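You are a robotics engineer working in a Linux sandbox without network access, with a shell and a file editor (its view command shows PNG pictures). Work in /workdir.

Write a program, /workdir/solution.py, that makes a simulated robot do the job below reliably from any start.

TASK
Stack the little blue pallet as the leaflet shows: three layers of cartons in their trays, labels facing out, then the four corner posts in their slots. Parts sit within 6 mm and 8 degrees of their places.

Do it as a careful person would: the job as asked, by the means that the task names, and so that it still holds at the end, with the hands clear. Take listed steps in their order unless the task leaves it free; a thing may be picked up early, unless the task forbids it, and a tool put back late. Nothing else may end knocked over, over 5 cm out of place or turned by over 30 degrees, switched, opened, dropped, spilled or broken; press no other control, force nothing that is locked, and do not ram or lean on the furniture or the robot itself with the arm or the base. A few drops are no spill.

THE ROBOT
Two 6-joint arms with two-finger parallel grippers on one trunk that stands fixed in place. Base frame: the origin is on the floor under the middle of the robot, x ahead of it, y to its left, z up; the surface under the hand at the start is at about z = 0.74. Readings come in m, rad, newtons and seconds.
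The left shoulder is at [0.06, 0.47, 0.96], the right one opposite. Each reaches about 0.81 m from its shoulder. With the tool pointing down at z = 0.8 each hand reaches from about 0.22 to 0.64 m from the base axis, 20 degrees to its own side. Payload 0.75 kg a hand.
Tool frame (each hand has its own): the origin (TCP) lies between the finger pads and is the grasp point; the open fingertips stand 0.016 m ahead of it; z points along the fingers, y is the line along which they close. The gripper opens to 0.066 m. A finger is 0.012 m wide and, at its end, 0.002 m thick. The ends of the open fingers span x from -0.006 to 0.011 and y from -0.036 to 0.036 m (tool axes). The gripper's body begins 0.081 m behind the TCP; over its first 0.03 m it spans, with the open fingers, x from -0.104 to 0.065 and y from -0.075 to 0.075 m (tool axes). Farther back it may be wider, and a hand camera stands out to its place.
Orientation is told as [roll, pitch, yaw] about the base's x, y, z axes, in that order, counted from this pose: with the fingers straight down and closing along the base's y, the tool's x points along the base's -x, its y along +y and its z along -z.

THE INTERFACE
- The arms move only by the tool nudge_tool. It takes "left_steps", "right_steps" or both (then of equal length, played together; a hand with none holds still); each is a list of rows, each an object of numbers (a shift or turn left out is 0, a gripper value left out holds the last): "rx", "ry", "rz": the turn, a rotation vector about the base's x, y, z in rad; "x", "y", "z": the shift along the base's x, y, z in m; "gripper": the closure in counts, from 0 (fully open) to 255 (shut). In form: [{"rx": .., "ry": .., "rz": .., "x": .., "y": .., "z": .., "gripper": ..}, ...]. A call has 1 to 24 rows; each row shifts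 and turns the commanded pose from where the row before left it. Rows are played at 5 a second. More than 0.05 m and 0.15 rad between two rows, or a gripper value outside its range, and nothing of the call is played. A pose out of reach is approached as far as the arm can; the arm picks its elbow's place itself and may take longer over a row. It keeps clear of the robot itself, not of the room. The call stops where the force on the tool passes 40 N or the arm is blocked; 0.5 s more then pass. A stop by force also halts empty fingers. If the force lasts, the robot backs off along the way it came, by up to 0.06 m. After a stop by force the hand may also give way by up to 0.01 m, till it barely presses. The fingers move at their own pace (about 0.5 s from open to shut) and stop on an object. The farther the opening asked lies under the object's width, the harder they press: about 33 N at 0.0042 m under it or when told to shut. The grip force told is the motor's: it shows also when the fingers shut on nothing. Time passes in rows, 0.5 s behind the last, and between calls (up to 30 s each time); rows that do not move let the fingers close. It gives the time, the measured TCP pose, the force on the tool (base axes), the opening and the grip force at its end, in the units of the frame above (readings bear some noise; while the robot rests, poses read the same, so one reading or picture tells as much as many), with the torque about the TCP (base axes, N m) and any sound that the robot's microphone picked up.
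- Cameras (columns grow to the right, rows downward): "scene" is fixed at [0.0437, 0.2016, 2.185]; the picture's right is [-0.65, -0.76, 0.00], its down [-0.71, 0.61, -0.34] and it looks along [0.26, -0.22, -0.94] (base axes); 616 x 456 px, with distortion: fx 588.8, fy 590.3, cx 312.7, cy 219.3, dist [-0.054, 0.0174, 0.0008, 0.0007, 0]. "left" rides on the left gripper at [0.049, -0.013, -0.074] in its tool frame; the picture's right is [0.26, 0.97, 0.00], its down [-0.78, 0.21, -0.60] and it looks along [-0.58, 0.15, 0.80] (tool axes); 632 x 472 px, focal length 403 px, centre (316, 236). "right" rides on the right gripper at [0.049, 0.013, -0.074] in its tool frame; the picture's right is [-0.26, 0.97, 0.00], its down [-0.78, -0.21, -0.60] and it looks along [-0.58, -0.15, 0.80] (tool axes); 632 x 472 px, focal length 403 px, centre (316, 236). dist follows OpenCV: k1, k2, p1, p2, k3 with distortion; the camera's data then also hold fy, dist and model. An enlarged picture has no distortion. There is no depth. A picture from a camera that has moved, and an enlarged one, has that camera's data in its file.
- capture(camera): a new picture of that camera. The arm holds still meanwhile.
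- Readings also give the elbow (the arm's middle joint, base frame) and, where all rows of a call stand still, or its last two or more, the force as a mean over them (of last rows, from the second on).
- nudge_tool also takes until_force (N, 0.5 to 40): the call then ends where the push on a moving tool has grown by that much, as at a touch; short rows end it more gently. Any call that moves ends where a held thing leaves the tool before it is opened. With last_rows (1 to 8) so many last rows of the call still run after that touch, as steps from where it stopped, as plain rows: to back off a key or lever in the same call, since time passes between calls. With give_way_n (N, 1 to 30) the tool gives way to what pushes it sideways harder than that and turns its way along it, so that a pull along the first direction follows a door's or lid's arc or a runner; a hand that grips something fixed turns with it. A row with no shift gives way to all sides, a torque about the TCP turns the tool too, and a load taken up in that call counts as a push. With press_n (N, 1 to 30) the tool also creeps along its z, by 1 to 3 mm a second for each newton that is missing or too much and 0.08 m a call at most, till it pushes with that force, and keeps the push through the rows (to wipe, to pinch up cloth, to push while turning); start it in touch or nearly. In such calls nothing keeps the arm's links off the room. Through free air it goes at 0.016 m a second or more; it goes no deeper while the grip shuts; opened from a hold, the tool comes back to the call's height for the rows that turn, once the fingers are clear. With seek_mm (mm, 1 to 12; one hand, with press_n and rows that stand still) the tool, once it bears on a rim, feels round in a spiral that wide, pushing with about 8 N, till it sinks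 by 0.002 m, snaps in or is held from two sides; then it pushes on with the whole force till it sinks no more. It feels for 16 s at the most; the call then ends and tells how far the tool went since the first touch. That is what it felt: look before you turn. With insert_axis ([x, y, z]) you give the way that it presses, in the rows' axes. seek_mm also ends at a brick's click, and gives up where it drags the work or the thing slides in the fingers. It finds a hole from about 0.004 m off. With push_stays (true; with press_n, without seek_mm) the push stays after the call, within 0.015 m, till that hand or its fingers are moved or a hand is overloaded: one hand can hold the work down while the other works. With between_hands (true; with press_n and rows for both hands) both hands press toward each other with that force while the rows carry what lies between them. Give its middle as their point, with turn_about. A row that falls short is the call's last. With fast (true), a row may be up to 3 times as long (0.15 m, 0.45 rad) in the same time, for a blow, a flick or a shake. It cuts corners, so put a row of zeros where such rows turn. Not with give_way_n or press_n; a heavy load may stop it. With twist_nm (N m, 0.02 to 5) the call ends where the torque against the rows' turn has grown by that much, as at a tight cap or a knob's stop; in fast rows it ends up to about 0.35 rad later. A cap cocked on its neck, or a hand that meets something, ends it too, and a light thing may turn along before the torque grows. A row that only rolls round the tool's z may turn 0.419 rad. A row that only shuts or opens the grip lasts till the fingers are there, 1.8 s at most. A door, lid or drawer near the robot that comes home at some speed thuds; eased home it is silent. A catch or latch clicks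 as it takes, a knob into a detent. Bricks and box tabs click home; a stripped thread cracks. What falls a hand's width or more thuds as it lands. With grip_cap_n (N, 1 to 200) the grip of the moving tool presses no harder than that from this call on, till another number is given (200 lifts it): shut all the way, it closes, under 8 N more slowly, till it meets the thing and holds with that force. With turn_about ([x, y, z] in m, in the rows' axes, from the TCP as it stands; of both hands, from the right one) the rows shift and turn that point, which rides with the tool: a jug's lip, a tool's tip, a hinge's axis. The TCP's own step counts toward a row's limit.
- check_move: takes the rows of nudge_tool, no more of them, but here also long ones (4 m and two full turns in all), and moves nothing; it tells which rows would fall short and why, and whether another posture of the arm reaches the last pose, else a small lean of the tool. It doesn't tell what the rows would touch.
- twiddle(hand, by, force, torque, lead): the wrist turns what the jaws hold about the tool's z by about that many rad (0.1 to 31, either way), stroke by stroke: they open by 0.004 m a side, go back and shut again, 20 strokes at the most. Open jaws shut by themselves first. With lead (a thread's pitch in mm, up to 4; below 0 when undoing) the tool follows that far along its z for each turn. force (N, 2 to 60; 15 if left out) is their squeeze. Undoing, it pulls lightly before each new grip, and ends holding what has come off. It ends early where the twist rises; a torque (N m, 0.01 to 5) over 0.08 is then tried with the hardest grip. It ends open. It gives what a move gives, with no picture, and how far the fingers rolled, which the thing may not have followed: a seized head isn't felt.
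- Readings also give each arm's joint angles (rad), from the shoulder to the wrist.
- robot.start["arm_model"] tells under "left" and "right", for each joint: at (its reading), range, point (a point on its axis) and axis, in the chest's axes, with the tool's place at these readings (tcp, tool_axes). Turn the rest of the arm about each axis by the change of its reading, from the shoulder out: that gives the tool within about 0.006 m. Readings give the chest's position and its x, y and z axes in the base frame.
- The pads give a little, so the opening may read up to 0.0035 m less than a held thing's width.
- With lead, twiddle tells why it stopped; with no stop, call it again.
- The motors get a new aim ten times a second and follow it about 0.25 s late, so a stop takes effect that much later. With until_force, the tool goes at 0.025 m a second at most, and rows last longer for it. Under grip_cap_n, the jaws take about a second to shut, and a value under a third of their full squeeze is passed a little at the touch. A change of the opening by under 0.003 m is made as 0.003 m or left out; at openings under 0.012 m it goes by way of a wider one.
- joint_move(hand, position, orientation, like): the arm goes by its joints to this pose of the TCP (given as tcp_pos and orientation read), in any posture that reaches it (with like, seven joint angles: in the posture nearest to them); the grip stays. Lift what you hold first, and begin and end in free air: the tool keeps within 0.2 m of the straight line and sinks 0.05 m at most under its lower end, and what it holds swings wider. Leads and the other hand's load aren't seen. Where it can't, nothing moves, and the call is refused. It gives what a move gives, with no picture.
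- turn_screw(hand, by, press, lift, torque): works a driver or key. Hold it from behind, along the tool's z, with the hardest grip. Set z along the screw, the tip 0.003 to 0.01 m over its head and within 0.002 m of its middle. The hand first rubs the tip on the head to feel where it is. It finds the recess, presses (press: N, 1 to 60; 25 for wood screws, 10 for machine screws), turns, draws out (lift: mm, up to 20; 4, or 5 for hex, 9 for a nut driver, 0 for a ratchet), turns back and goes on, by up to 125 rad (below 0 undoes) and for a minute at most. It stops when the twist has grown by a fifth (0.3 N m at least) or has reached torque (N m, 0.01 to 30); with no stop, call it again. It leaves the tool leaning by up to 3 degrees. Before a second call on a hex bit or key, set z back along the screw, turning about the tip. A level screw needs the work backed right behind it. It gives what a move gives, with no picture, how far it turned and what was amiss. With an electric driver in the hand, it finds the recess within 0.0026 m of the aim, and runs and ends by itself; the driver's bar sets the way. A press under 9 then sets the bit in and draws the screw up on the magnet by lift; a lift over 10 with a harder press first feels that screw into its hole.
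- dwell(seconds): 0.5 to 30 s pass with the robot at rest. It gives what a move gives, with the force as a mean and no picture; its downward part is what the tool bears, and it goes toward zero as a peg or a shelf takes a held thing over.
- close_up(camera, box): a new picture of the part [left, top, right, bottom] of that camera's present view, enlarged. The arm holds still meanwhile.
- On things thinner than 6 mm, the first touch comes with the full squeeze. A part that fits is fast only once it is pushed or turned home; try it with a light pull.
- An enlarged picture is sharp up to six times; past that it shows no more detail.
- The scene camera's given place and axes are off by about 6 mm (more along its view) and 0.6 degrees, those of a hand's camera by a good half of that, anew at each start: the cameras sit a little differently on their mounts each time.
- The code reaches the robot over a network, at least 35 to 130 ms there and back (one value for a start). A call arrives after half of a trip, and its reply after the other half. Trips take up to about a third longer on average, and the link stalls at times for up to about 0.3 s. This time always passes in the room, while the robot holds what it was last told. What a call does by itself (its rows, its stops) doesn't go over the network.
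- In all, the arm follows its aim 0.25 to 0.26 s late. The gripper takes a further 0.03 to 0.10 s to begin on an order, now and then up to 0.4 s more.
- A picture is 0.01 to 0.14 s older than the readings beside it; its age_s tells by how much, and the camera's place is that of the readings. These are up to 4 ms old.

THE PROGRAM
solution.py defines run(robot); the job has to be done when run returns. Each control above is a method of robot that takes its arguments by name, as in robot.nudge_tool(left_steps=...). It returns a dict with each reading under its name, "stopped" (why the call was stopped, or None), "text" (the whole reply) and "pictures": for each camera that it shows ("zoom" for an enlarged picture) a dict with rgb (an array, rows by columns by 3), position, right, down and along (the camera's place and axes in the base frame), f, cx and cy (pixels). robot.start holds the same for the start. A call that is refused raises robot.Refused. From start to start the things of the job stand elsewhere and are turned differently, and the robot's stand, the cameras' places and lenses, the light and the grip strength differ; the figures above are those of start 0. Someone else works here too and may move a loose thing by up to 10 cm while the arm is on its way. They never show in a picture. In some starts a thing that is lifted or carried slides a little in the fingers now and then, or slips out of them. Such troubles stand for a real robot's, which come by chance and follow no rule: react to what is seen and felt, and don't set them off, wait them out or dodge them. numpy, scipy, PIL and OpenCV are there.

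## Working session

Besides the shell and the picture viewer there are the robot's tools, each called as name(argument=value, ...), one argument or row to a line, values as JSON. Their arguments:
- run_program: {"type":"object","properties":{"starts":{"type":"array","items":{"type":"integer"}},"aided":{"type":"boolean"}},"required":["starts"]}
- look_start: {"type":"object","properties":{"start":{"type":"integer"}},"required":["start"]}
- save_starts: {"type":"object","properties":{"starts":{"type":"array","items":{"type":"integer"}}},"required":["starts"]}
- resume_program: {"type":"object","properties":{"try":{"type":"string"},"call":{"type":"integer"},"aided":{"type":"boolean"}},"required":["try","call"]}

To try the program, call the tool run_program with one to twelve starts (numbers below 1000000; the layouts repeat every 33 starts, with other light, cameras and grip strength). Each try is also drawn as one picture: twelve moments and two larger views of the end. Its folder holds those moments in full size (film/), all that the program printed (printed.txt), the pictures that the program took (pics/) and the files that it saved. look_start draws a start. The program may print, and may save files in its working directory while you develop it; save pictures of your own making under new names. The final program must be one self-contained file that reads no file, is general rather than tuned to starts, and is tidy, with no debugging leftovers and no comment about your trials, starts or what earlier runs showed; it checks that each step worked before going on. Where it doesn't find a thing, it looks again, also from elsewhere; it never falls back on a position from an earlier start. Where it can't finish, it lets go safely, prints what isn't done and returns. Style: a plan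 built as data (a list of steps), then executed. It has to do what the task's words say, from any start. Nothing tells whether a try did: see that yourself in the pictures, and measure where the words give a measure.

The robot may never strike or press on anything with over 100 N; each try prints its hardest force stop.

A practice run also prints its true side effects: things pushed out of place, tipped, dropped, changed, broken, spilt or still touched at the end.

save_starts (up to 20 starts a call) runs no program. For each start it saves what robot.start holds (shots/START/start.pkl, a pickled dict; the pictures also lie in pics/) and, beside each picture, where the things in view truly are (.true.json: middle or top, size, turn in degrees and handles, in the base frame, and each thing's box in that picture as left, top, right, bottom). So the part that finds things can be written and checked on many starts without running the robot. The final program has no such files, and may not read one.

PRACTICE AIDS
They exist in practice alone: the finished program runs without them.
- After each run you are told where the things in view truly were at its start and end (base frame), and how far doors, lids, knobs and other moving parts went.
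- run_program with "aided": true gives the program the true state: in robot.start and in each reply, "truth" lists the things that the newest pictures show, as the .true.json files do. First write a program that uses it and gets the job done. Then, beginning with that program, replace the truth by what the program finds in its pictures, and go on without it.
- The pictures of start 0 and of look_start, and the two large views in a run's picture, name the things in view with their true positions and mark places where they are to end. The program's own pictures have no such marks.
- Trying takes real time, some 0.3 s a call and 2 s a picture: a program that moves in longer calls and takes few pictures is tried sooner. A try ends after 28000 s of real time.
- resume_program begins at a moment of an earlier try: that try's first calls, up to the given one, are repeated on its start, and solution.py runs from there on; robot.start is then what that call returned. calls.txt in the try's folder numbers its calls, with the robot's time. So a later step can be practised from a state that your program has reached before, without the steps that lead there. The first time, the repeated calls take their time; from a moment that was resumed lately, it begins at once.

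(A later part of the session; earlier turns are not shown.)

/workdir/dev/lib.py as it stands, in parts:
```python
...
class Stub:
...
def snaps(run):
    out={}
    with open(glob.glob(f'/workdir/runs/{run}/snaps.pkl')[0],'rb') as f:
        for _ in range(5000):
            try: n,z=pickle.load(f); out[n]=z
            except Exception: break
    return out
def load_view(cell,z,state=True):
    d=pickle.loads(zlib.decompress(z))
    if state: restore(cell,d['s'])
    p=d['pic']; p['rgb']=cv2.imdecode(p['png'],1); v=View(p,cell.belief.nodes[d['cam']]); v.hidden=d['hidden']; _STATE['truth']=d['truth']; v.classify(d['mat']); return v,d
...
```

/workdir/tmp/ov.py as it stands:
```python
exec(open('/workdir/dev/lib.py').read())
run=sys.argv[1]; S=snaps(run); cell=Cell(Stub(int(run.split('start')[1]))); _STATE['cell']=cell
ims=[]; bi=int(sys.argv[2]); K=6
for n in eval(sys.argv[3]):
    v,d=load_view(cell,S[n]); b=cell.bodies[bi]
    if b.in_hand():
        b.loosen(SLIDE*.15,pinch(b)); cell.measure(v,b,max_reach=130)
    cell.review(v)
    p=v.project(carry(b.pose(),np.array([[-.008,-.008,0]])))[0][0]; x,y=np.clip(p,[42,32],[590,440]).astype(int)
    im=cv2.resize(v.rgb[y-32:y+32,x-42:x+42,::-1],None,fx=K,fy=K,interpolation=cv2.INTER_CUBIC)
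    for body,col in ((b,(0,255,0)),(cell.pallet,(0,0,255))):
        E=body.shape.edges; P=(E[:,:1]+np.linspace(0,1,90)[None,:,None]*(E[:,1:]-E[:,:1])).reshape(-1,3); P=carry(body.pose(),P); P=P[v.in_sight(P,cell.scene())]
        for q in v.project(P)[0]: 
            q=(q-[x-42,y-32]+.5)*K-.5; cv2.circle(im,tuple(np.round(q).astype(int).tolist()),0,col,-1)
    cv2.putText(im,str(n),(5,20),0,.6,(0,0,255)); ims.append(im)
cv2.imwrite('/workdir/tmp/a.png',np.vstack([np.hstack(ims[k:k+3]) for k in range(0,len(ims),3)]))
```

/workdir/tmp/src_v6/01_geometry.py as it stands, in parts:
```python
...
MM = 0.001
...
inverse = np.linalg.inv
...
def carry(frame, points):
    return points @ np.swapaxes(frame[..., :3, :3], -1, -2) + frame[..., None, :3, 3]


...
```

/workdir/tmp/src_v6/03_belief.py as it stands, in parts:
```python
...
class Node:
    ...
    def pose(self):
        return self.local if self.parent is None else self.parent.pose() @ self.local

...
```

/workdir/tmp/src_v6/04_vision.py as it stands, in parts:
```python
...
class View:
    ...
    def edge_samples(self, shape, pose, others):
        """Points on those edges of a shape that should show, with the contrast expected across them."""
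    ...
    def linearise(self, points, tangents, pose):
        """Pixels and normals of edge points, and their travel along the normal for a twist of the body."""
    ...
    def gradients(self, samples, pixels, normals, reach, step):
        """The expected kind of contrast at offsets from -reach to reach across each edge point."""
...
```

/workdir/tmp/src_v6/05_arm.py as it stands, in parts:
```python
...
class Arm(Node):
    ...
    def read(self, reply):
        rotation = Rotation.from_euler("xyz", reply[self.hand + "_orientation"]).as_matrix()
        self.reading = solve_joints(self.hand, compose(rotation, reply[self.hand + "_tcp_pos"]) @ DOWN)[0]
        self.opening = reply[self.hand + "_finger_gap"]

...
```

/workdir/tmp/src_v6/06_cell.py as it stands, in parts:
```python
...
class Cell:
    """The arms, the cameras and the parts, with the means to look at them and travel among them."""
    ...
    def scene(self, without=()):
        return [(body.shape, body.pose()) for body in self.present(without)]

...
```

```bash
cd /workdir && grep -n -E 'post[0-9]+ +(ok|NO)|sink|SETBACK|STEP|VIEW' runs/025_start1284/log.txt | awk '/STEP post/{p=1} p' | grep -v VIEW | cut -c1-150 | sed -n 1,140p
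```

```text
1615:1172.5 c623 STEP post 1
1626:1172.5 c624     post19    ok sh 0.72 su 0.71 L 381 chi  0.1 [-0.03 -0.01  0.02  0.05 -0.02  0.  ]
1627:1172.5 c624     post18    ok sh 0.82 su 0.63 L 634 chi  0.0 [ 0.01  0.    0.01  0.02  0.01 -0.02]
1628:1172.5 c624     post20    ok sh 0.75 su 0.64 L 260 chi  0.0 [ 0.01  0.02  0.01 -0.03 -0.01 -0.  ]
1629:1172.5 c624     post21    ok sh 0.91 su 0.81 L 388 chi  0.2 [ 0.04 -0.03  0.02  0.02  0.06 -0.  ]
1633:1178.1 c626     post19    ok sh 0.89 su 0.58 L 183 chi  2.2 [ 0.37  0.44  0.04 -0.14 -0.03 -0.03]
1634:1178.1 c626     post18    ok sh 0.87 su 0.61 L 236 chi  1.8 [-0.42  0.48 -0.14  0.09 -0.02 -0.24]
1638:1188.4 c631     post19    ok sh 0.90 su 0.49 L 303 chi  0.1 [ 0.08  0.48  0.24  0.16 -0.03 -0.04]
1654:1192.1 c634     post19    ok sh 0.86 su 0.42 L 340 chi  0.2 [ 0.58  0.01 -0.06  0.03 -0.2  -0.08]
1667:1194.5 c635     sink 1.5 [ 4.51 -3.5 ]
1669:1196.1 c637     post19    ok sh 0.82 su 0.54 L 191 chi  2.6 [-2.88  0.08 -0.25  0.05  1.   -0.1 ]
1681:1199.2 c640     post19    ok sh 0.86 su 0.56 L 172 chi  0.2 [-0.76 -0.09  0.05 -0.01  0.27  0.06]
1694:1202.4 c643     post19    ok sh 0.82 su 0.51 L 172 chi  0.1 [-0.38 -0.16 -0.01 -0.04  0.13  0.05]
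1707:1205.6 c646     post19    ok sh 0.86 su 0.57 L 172 chi  0.1 [-0.3  -0.24  0.05 -0.07  0.11  0.04]
1717:1207.9 c647     sink 2.3 [ 6.01 -2.83]
1719:1209.5 c649     post19    ok sh 0.75 su 0.34 L 127 chi  0.8 [-1.52  0.08 -0.    0.01  0.58 -0.11]
1732:1212.6 c652     post19    ok sh 0.67 su 0.33 L  71 chi  0.0 [ 0.05 -0.02  0.11 -0.01  0.02 -0.04]
1746:1215.7 c655     post19    ok sh 0.80 su 0.46 L  52 chi  0.0 [ 0.03 -0.    0.02  0.    0.01 -0.  ]
1756:1218.7 c658     post19    ok sh 0.72 su 0.45 L  52 chi  0.0 [ 0.06 -0.02  0.03 -0.01 -0.02 -0.03]
1765:1221.2 c659     sink -4.4 [2.41 0.44]
1766:1222.8 c660     sink -12.9 [ 2.28 -0.39]
1767:1224.6 c661     sink 2.7 [ 4.43 -1.32]
1769:1227.7 c664     post19    ok sh 0.82 su 0.60 L 274 chi  1.0 [ 0.06 -0.03  1.49  0.2  -0.05  0.33]
1786:1230.6 c666     post19    NO sh 0.49 su 0.28 L 130 chi  0.1 [ 0.12 -0.27 -0.01 -0.06 -0.05  0.02]
1788:1230.6 c666     post19    NO sh 0.49 su 0.28 L 130 chi  0.1 [ 0.12 -0.27 -0.01 -0.06 -0.05  0.02]
1790:1230.6 c666     post20    ok sh 0.70 su 0.45 L 152 chi  1.2 [-0.38 -0.59  0.15  0.01  0.02 -0.23]
1793:1230.6 c666 STEP post 2
1804:1230.6 c667     post18    ok sh 0.82 su 0.63 L 634 chi  0.0 [ 0.01 -0.01  0.01  0.01  0.01 -0.01]
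1805:1230.6 c667     post20    ok sh 0.73 su 0.41 L 396 chi  0.1 [ 0.02  0.03  0.01 -0.03  0.01  0.01]
1806:1230.6 c667     post21    ok sh 0.91 su 0.81 L 388 chi  0.2 [ 0.05 -0.02  0.02  0.    0.06 -0.01]
1810:1240.6 c670     post18    ok sh 0.85 su 0.56 L 181 chi  2.1 [-0.32 -0.4  -0.04  0.08 -0.07  0.24]
1812:1240.6 c670     post21    NO sh 0.69 su 0.10 L 246 chi  0.8 [ 0.05  0.09  0.06  0.16 -0.05 -0.23]
1813:1240.6 c670     post20    ok sh 1.00 su 1.00 L  61 chi  0.5 [-0.23  0.26  0.03  0.04  0.02 -0.06]
1817:1253.4 c676     post18    ok sh 0.92 su 0.51 L 354 chi  1.2 [-1.21  0.44 -0.34  0.16  0.07 -0.14]
1827:1253.4 c676     post19    NO sh 0.57 su 0.18 L  65 chi  0.1 [ 0.1  -0.24 -0.02 -0.06 -0.03 -0.08]
1830:1253.4 c676     post19    NO sh 0.57 su 0.18 L  65 chi  0.1 [ 0.1  -0.24 -0.02 -0.06 -0.03 -0.08]
1833:1257.0 c679     post18    ok sh 0.81 su 0.49 L 314 chi  0.3 [ 0.48  0.09 -0.17  0.04 -0.21 -0.14]
1845:1260.1 c682     post18    ok sh 0.84 su 0.49 L 304 chi  0.2 [-0.35 -0.26 -0.07 -0.08  0.12 -0.01]
1858:1262.5 c683     sink -5.0 [0.49 1.31]
1859:1264.2 c684     sink -12.8 [-0.44 -0.69]
1860:1266.0 c685     sink 2.4 [-3.02 -2.48]
1862:1269.0 c688     post18    ok sh 0.91 su 0.66 L 175 chi  1.1 [ 0.21  0.46  1.47  0.3  -0.22  0.21]
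1881:1271.9 c690     post19    ok sh 0.81 su 0.42 L 359 chi  0.9 [ 0.31 -0.39  0.65 -0.11  0.    0.04]
1882:1271.9 c690     post18    ok sh 0.93 su 0.80 L 395 chi  0.6 [-0.06 -0.32  0.13 -0.02 -0.1   0.01]
1889:1271.9 c690 STEP post 3
1898:1271.9 c691     post18    ok sh 0.64 su 0.51 L 308 chi  0.5 [-0.05 -0.    0.26 -0.1   0.1  -0.03]
1901:1271.9 c691     post20    ok sh 0.75 su 0.64 L 260 chi  0.1 [-0.    0.01  0.02 -0.02 -0.03 -0.  ]
1902:1271.9 c691     post21    ok sh 0.91 su 0.81 L 388 chi  0.1 [ 0.04 -0.01  0.02 -0.01  0.05 -0.02]
1906:1276.8 c693     post20    ok sh 0.86 su 0.24 L 360 chi  0.2 [ 0.02  0.   -0.04  0.04  0.04 -0.27]
1907:1276.8 c693     post21    ok sh 0.86 su 0.35 L 378 chi  1.4 [-0.06 -0.21 -0.19  0.13 -0.02 -0.17]
1911:1286.3 c698     post20    ok sh 0.74 su 0.37 L 161 chi  0.2 [-0.53  0.12 -0.24  0.11  0.16 -0.1 ]
1928:1290.0 c701     post20    ok sh 0.70 su 0.24 L 161 chi  0.2 [ 0.06 -0.31 -0.28 -0.08 -0.08 -0.04]
1936:1292.2 c702     sink 1.2 [-3.1   3.65]
1938:1293.8 c704     post20    ok sh 0.66 su 0.27 L 147 chi  2.7 [ 0.71 -2.14 -0.21 -0.69 -0.24 -0.1 ]
1949:1297.0 c707     post20    ok sh 0.70 su 0.36 L 139 chi  0.1 [-0.18 -0.26 -0.09 -0.15  0.04  0.05]
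1957:1300.0 c710     post20    ok sh 0.68 su 0.34 L 139 chi  0.0 [-0.1  -0.   -0.05 -0.04  0.02  0.05]
1968:1302.3 c711     sink 1.2 [-2.5  4.4]
1970:1304.2 c713     post20    ok sh 0.78 su 0.37 L 105 chi  3.7 [ 0.34 -3.37 -0.27 -1.17 -0.12 -0.08]
1982:1307.3 c716     post20    ok sh 0.57 su 0.14 L 113 chi  0.1 [ 0.02  0.28  0.02  0.11  0.03 -0.09]
1989:1309.8 c717     sink -5.2 [-0.14  0.33]
1990:1311.4 c718     sink -13.1 [0.04 0.03]
1991:1313.2 c719     sink 2.5 [-1.    3.03]
1993:1317.1 c722     post20    ok sh 0.81 su 0.52 L 361 chi  0.6 [-0.02 -0.52  0.97 -0.03 -0.2   0.27]
2012:1320.7 c724     post19    ok sh 0.76 su 0.30 L 372 chi  0.3 [ 0.07 -0.02  0.12 -0.06  0.04  0.09]
2013:1320.7 c724     post18    ok sh 0.79 su 0.64 L 294 chi  0.2 [ 0.01 -0.17 -0.01 -0.07 -0.06  0.05]
2014:1320.7 c724     post20    ok sh 0.64 su 0.36 L 135 chi  1.5 [-0.05  0.05  1.19 -0.05  0.14 -0.46]
2032:1324.2 c726     post19    ok sh 0.58 su 0.51 L 150 chi  1.0 [-0.16  0.12  0.12 -0.1  -0.1  -0.02]
2033:1324.2 c726     post18    NO sh 0.48 su 0.08 L  67 chi  0.4 [ 0.02  0.06  0.21 -0.08  0.05  0.04]
2034:1324.2 c726     post20    ok sh 0.85 su 0.67 L 295 chi  0.2 [-0.12 -0.04  0.1   0.03 -0.01  0.2 ]
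2037:1324.2 c726     post18    NO sh 0.48 su 0.08 L  67 chi  0.4 [ 0.02  0.06  0.2  -0.08  0.05  0.04]
2052:1328.6 c728     post19    ok sh 0.89 su 0.66 L 306 chi  0.8 [ 0.25  0.01  0.09  0.01 -0.2  -0.18]
2053:1328.6 c728     post18    ok sh 0.78 su 0.60 L 234 chi  0.1 [-0.07 -0.01 -0.05  0.01 -0.02  0.05]
2064:1332.5 c730     post19    ok sh 0.96 su 0.87 L 205 chi  0.4 [-0.07  0.1  -0.01 -0.06 -0.04  0.01]
2067:1332.5 c730 STEP post 4
2075:1332.5 c731     post21    ok sh 0.91 su 0.81 L 388 chi  0.3 [ 0.05 -0.03  0.02  0.03  0.07 -0.  ]
2079:1336.3 c733     post21    ok sh 0.86 su 0.53 L 529 chi  2.7 [ 0.21 -0.41 -0.07  0.18 -0.09 -0.17]
2083:1354.7 c742     post21    ok sh 0.84 su 0.44 L 244 chi  0.7 [-0.39  0.17 -0.15  0.33  0.06 -0.  ]
2090:1354.7 c742     post19    NO sh 0.11 su 0.11 L  30 chi  0.1 [-0.14 -0.   -0.    0.    0.02 -0.04]
2093:1354.7 c742     post19    NO sh 0.11 su 0.11 L  30 chi  0.1 [-0.14 -0.   -0.    0.    0.02 -0.04]
2095:1358.0 c745     post21    ok sh 0.83 su 0.44 L 242 chi  0.2 [-0.48  0.15 -0.16  0.11  0.12 -0.02]
2102:1358.0 c745     post19    ok sh 0.76 su 0.60 L 129 chi  2.9 [-0.62  0.07  0.01  0.02 -0.01 -0.17]
2107:1361.2 c748     post21    ok sh 0.88 su 0.53 L 243 chi  0.4 [-0.81  0.7  -0.15  0.28  0.23 -0.05]
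2114:1361.2 c748     post19    ok sh 0.63 su 0.37 L 130 chi  1.3 [-0.28  0.01  0.04  0.   -0.08 -0.08]
2116:1363.3 c749     sink -1.4 [1.27 1.01]
2118:1364.9 c751     post21    ok sh 0.83 su 0.44 L 246 chi  0.4 [-0.68 -0.83 -0.2  -0.27  0.2   0.03]
2126:1364.9 c751     post19    ok sh 0.76 su 0.56 L 124 chi  0.8 [-0.23  0.01  0.05  0.   -0.08 -0.03]
2132:1368.0 c754     post21    ok sh 0.83 su 0.44 L 246 chi  0.0 [ 0.05 -0.11 -0.06 -0.03 -0.05  0.02]
2140:1368.0 c754     post19    ok sh 0.71 su 0.54 L 130 chi  0.0 [-0.06  0.01  0.01 -0.   -0.02  0.02]
2143:1370.4 c755     sink 1.2 [2.99 1.86]
2145:1372.1 c757     post21    ok sh 0.91 su 0.53 L 247 chi  0.3 [-0.76 -0.64 -0.23 -0.23  0.23 -0.02]
2151:1372.1 c757     post19    ok sh 0.76 su 0.62 L 129 chi  0.4 [-0.22  0.02  0.01  0.   -0.03  0.01]
2156:1375.0 c760     post21    ok sh 0.83 su 0.44 L 246 chi  0.0 [-0.   -0.15 -0.04 -0.06 -0.02  0.  ]
2162:1375.0 c760     post19    ok sh 0.78 su 0.60 L 124 chi  0.3 [-0.13  0.    0.02  0.   -0.05 -0.01]
2167:1378.0 c763     post21    ok sh 0.83 su 0.44 L 246 chi  0.0 [-0.04 -0.03 -0.   -0.02 -0.   -0.  ]
2173:1378.0 c763     post19    ok sh 0.78 su 0.62 L 130 chi  0.0 [-0.01 -0.01  0.02 -0.   -0.03 -0.  ]
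2177:1380.1 c764     sink 0.8 [3.41 0.8 ]
2179:1381.8 c766     post21    ok sh 0.84 su 0.52 L 246 chi  0.2 [-0.71 -0.32 -0.19 -0.09  0.23 -0.06]
2185:1381.8 c766     post19    ok sh 0.78 su 0.63 L 125 chi  0.4 [-0.15  0.    0.02 -0.   -0.05 -0.01]
2189:1384.8 c769     post21    ok sh 0.83 su 0.44 L 246 chi  0.1 [-0.62 -0.28 -0.15 -0.1   0.19 -0.03]
2195:1384.8 c769     post19    ok sh 0.81 su 0.65 L 129 chi  0.2 [-0.11 -0.    0.02 -0.   -0.04 -0.01]
2199:1387.2 c770     sink 0.4 [2.88 1.23]
2201:1388.8 c772     post21    ok sh 0.80 su 0.52 L 246 chi  0.2 [-0.76 -0.17 -0.18 -0.09  0.24  0.01]
2206:1388.8 c772     post19    ok sh 0.85 su 0.75 L 120 chi  0.2 [-0.12  0.    0.01 -0.   -0.03 -0.01]
2209:1391.8 c775     post21    ok sh 0.82 su 0.44 L 246 chi  0.1 [ 0.01 -0.45 -0.08 -0.13 -0.02 -0.01]
2215:1391.8 c775     post19    ok sh 0.84 su 0.74 L 130 chi  0.1 [-0.06 -0.    0.02 -0.   -0.04 -0.01]
2219:1394.8 c778     post21    ok sh 0.78 su 0.50 L 250 chi  0.4 [-0.74  1.04 -0.07  0.38  0.23 -0.03]
2225:1394.8 c778     post19    ok sh 0.80 su 0.65 L 130 chi  0.1 [-0.08 -0.    0.    0.   -0.02 -0.01]
2229:1397.7 c781     post21    ok sh 0.80 su 0.43 L 250 chi  0.3 [-0.11 -0.89 -0.06 -0.31  0.03  0.01]
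2235:1397.7 c781     post19    ok sh 0.71 su 0.54 L 130 chi  0.0 [-0.03 -0.01  0.01 -0.   -0.02 -0.  ]
2239:1399.9 c782     sink -0.9 [ 2.29 -0.37]
2241:1401.5 c784     post21    ok sh 0.91 su 0.52 L 251 chi  0.2 [-0.83  0.24 -0.14  0.03  0.26  0.03]
2247:1401.5 c784     post19    ok sh 0.73 su 0.56 L 128 chi  0.0 [-0.06  0.   -0.    0.   -0.    0.  ]
2251:1404.5 c787     post21    ok sh 0.78 su 0.50 L 250 chi  0.5 [-0.75  1.04 -0.14  0.39  0.23 -0.01]
2257:1404.5 c787     post19    ok sh 0.81 su 0.64 L 126 chi  0.0 [-0.02 -0.01  0.   -0.   -0.   -0.  ]
2261:1407.5 c790     post21    ok sh 0.83 su 0.44 L 250 chi  0.1 [-0.01 -0.42 -0.04 -0.14  0.   -0.04]
2267:1407.5 c790     post19    ok sh 0.77 su 0.59 L 129 chi  0.0 [-0.02 -0.    0.01 -0.   -0.02 -0.  ]
2270:1409.9 c791     sink -1.5 [1.34 1.64]
2272:1411.5 c793     post21    ok sh 0.91 su 0.53 L 250 chi  0.2 [-0.78  0.21 -0.05  0.09  0.24 -0.01]
2277:1411.5 c793     post19    ok sh 0.72 su 0.54 L 127 chi  0.0 [ 0.05 -0.02  0.01 -0.   -0.   -0.  ]
2281:1414.6 c796     post21    ok sh 0.83 su 0.44 L 250 chi  0.0 [ 0.   -0.16  0.04 -0.05 -0.01 -0.02]
2288:1414.6 c796     post19    ok sh 0.77 su 0.63 L 126 chi  0.0 [-0.05 -0.   -0.    0.    0.   -0.  ]
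2294:1417.8 c799     post21    ok sh 0.90 su 0.50 L 250 chi  0.3 [-0.93  0.77 -0.15  0.26  0.29 -0.02]
2300:1417.8 c799     post19    ok sh 0.83 su 0.71 L 126 chi  0.0 [-0.03 -0.01 -0.   -0.   -0.01 -0.  ]
2305:1420.9 c802     post21    ok sh 0.83 su 0.44 L 256 chi  0.1 [-0.01 -0.39 -0.04 -0.15 -0.01 -0.01]
2310:1420.9 c802     post19    ok sh 0.71 su 0.49 L 121 chi  0.1 [-0.07 -0.    0.01 -0.   -0.03 -0.01]
2313:1423.5 c803     sink -1.9 [ 0.54 -1.21]
2315:1425.1 c805     post21    ok sh 0.83 su 0.44 L 256 chi  0.4 [-0.79  0.97 -0.07  0.34  0.23  0.06]
2320:1425.1 c805     post19    ok sh 0.79 su 0.66 L 121 chi  0.0 [-0.07 -0.   -0.01  0.    0.01  0.  ]
2324:1428.1 c808     post21    ok sh 0.83 su 0.44 L 256 chi  0.0 [ 0.03  0.11  0.04  0.05 -0.04  0.03]
2329:1428.1 c808     post19    ok sh 0.84 su 0.72 L 121 chi  0.0 [-0.03 -0.01  0.01 -0.   -0.02 -0.  ]
2332:1430.3 c809     sink -2.4 [0.94 0.1 ]
2333:1432.1 c810     sink -2.6 [5.44 3.69]
2335:1433.7 c812     post21    ok sh 0.82 su 0.46 L 256 chi  0.4 [-0.76 -0.61 -0.07 -0.23  0.25 -0.05]
2340:1433.7 c812     post19    ok sh 0.73 su 0.52 L 122 chi  0.1 [ 0.08 -0.03  0.01 -0.    0.   -0.01]
2344:1436.7 c815     post21    ok sh 0.83 su 0.44 L 256 chi  0.4 [-0.67  0.99 -0.05  0.35  0.19  0.05]
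2349:1436.7 c815     post19    ok sh 0.90 su 0.85 L 113 chi  0.0 [-0.02 -0.01  0.   -0.   -0.   -0.  ]
2351:1438.9 c816     sink -2.1 [ 2.6  -0.32]
2352:1440.7 c817     sink -2.6 [5.64 2.85]
2354:1442.3 c819     post21    ok sh 0.86 su 0.52 L 256 chi  0.2 [-0.85 -0.09 -0.05 -0.03  0.27 -0.03]
2359:1442.3 c819     post19    ok sh 0.87 su 0.75 L 105 chi  0.3 [ 0.29 -0.06  0.02 -0.    0.02 -0.02]
```

```bash
cd /workdir && awk '/STEP post 4/{p=1} p' runs/025_start1284/log.txt | grep -E 'VIEW|post21' | head -40 | cut -c1-120; python tmp/ov.py 025_start1284 21 "(209,210,211,212,214,217)"
```

```text
1332.5 c731 VIEW 208 cam scene
1332.5 c731     post21    ok sh 0.91 su 0.81 L 388 chi  0.3 [ 0.05 -0.03  0.02  0.03  0.07 -0.  ]
1332.5 c731 PICK right post21 [ 0.6  -0.31] tilt 18 
1336.3 c733 VIEW 209 cam right
1336.3 c733     post21    ok sh 0.86 su 0.53 L 529 chi  2.7 [ 0.21 -0.41 -0.07  0.18 -0.09 -0.17]
1354.7 c742 VIEW 210 cam right
1354.7 c742     post21    ok sh 0.84 su 0.44 L 244 chi  0.7 [-0.39  0.17 -0.15  0.33  0.06 -0.  ]
1358.0 c745 VIEW 211 cam right
1358.0 c745     post21    ok sh 0.83 su 0.44 L 242 chi  0.2 [-0.48  0.15 -0.16  0.11  0.12 -0.02]
1361.2 c748 VIEW 212 cam right
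1361.2 c748     post21    ok sh 0.88 su 0.53 L 243 chi  0.4 [-0.81  0.7  -0.15  0.28  0.23 -0.05]
1364.9 c751 VIEW 213 cam right
1364.9 c751     post21    ok sh 0.83 su 0.44 L 246 chi  0.4 [-0.68 -0.83 -0.2  -0.27  0.2   0.03]
1368.0 c754 VIEW 214 cam right
1368.0 c754     post21    ok sh 0.83 su 0.44 L 246 chi  0.0 [ 0.05 -0.11 -0.06 -0.03 -0.05  0.02]
1372.1 c757 VIEW 215 cam right
1372.1 c757     post21    ok sh 0.91 su 0.53 L 247 chi  0.3 [-0.76 -0.64 -0.23 -0.23  0.23 -0.02]
1375.0 c760 VIEW 216 cam right
1375.0 c760     post21    ok sh 0.83 su 0.44 L 246 chi  0.0 [-0.   -0.15 -0.04 -0.06 -0.02  0.  ]
1378.0 c763 VIEW 217 cam right
1378.0 c763     post21    ok sh 0.83 su 0.44 L 246 chi  0.0 [-0.04 -0.03 -0.   -0.02 -0.   -0.  ]
1381.8 c766 VIEW 218 cam right
1381.8 c766     post21    ok sh 0.84 su 0.52 L 246 chi  0.2 [-0.71 -0.32 -0.19 -0.09  0.23 -0.06]
1384.8 c769 VIEW 219 cam right
1384.8 c769     post21    ok sh 0.83 su 0.44 L 246 chi  0.1 [-0.62 -0.28 -0.15 -0.1   0.19 -0.03]
1388.8 c772 VIEW 220 cam right
1388.8 c772     post21    ok sh 0.80 su 0.52 L 246 chi  0.2 [-0.76 -0.17 -0.18 -0.09  0.24  0.01]
1391.8 c775 VIEW 221 cam right
1391.8 c775     post21    ok sh 0.82 su 0.44 L 246 chi  0.1 [ 0.01 -0.45 -0.08 -0.13 -0.02 -0.01]
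1394.8 c778 VIEW 222 cam right
1394.8 c778     post21    ok sh 0.78 su 0.50 L 250 chi  0.4 [-0.74  1.04 -0.07  0.38  0.23 -0.03]
1397.7 c781 VIEW 223 cam right
1397.7 c781     post21    ok sh 0.80 su 0.43 L 250 chi  0.3 [-0.11 -0.89 -0.06 -0.31  0.03  0.01]
1401.5 c784 VIEW 224 cam right
1401.5 c784     post21    ok sh 0.91 su 0.52 L 251 chi  0.2 [-0.83  0.24 -0.14  0.03  0.26  0.03]
1404.5 c787 VIEW 225 cam right
1404.5 c787     post21    ok sh 0.78 su 0.50 L 250 chi  0.5 [-0.75  1.04 -0.14  0.39  0.23 -0.01]
1407.5 c790 VIEW 226 cam right
1407.5 c790     post21    ok sh 0.83 su 0.44 L 250 chi  0.1 [-0.01 -0.42 -0.04 -0.14  0.   -0.04]
1411.5 c793 VIEW 227 cam right
```

View /workdir/tmp/a.png

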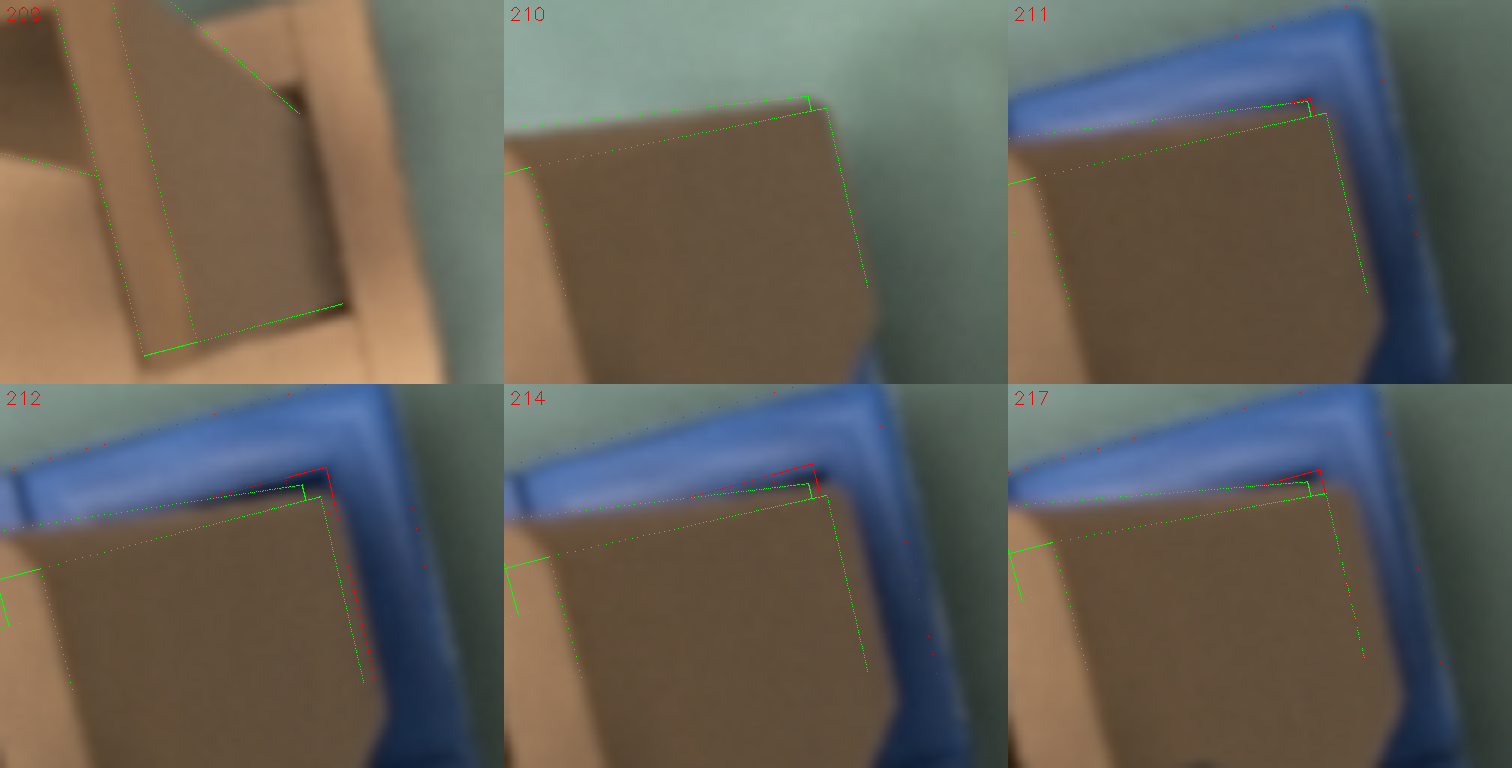

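```bash
cd /workdir && cat > tmp/foot.py <<'EOF'
exec(open('/workdir/dev/lib.py').read())
run=sys.argv[1]; S=snaps(run); cell=Cell(Stub(int(run.split('start')[1]))); _STATE['cell']=cell
bi=int(sys.argv[2])
for n in eval(sys.argv[3]):
    v,d=load_view(cell,S[n]); b=cell.bodies[bi]; pose=b.pose()
    s=v.edge_samples(b.shape,pose,cell.scene([b]))
    px,nr,tr,dep=v.linearise(s.points,s.tangents,pose)
    sl=v.gradients(s,px,nr,8,.5); off=sl.argmax(1)/2-8
    print('view',n,'eye',carry(inverse(pose),v.camera.pose()[None,:3,3])[0]/MM)
    keys=np.round(np.where(np.abs(s.tangents)>.5,999,s.points/MM),1)
    for k in np.unique(keys,axis=0):
        m=(keys==k).all(1); print('  ',k,m.sum(),'off',np.median(off[m]),'top %.2f str %.2f w %.2f'%(np.median(sl.max(1)[m]),np.median(s.strength[m]),s.weight[m].sum()))
EOF
python tmp/foot.py 025_start1284 21 "(210,211,212,214)"
```

```text
view 210 eye [ 14.42  -3.46 251.61]
   [-22. 999. 170.] 2 off 0.5 top 0.35 str 1.81 w 1.12
   [ -3. 999. 170.] 3 off 1.0 top 0.83 str 3.35 w 1.11
   [ -1.5   0.  999. ] 9 off 1.0 top 0.40 str 1.91 w 3.76
   [ -1.5 999.  170. ] 1 off -1.5 top 0.01 str 0.45 w 0.96
   [  0.   -1.5 999. ] 1 off -1.0 top 0.29 str 1.91 w 3.30
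   [  0. 999. 170.] 4 off 1.0 top 0.24 str 0.45 w 1.11
   [999.  -3. 170.] 15 off -2.5 top 0.09 str 0.45 w 1.19
   [999.   -1.5 170. ] 1 off -1.0 top 0.04 str 0.45 w 0.97
   [999.   0. 170.] 16 off -4.5 top 0.49 str 1.81 w 1.16
view 211 eye [ 14.42  -2.37 251.8 ]
   [-22. 999. 170.] 2 off 0.0 top 0.83 str 3.35 w 1.13
   [ -3. 999. 170.] 3 off 0.5 top 0.35 str 1.63 w 1.12
   [ -1.5   0.  999. ] 9 off 0.5 top 0.80 str 3.39 w 3.77
   [ -1.5 999.  170. ] 1 off -3.5 top 0.12 str 0.45 w 0.97
   [  0.   -1.5 999. ] 1 off -2.0 top 0.65 str 3.39 w 3.30
   [  0. 999. 170.] 4 off 1.0 top 0.24 str 0.45 w 1.12
   [999.  -3. 170.] 15 off -1.0 top 0.39 str 1.63 w 1.20
   [999.   -1.5 170. ] 1 off 3.0 top 0.05 str 0.45 w 0.97
   [999.   0. 170.] 16 off -1.0 top 0.98 str 3.35 w 1.17
view 212 eye [ 14.27  -2.12 252.  ]
   [-22. 999. 170.] 2 off 0.25 top 0.66 str 3.35 w 1.13
   [ -3. 999. 170.] 3 off 1.0 top 0.25 str 1.63 w 1.12
   [ -1.5   0.  999. ] 9 off 0.5 top 0.74 str 2.30 w 3.77
   [ -1.5 999.  170. ] 1 off -4.0 top 0.12 str 0.45 w 0.97
   [  0.   -1.5 999. ] 1 off -1.5 top 0.65 str 2.30 w 3.30
   [  0. 999. 170.] 4 off 1.0 top 0.24 str 0.45 w 1.12
   [999.  -3. 170.] 15 off -1.0 top 0.44 str 1.63 w 1.20
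   [999.   -1.5 170. ] 1 off 3.5 top 0.05 str 0.45 w 0.98
   [999.   0. 170.] 16 off -0.5 top 0.91 str 3.35 w 1.18
view 214 eye [ 13.68  -2.02 252.45]
   [-22. 999. 170.] 2 off 0.0 top 0.75 str 3.35 w 1.14
   [ -3. 999. 170.] 2 off 0.0 top 0.31 str 1.63 w 1.09
   [ -1.5   0.  999. ] 8 off 0.5 top 0.77 str 3.39 w 3.75
   [ -1.5 999.  170. ] 1 off -4.5 top 0.13 str 0.45 w 0.98
   [  0.   -1.5 999. ] 1 off -2.5 top 0.77 str 2.30 w 3.29
   [  0. 999. 170.] 3 off 0.5 top 0.24 str 0.45 w 1.11
   [999.  -3. 170.] 15 off -0.5 top 0.37 str 1.63 w 1.21
   [999.   -1.5 170. ] 1 off 4.0 top 0.05 str 0.45 w 0.98
   [999.   0. 170.] 16 off 0.0 top 0.94 str 3.35 w 1.18
```

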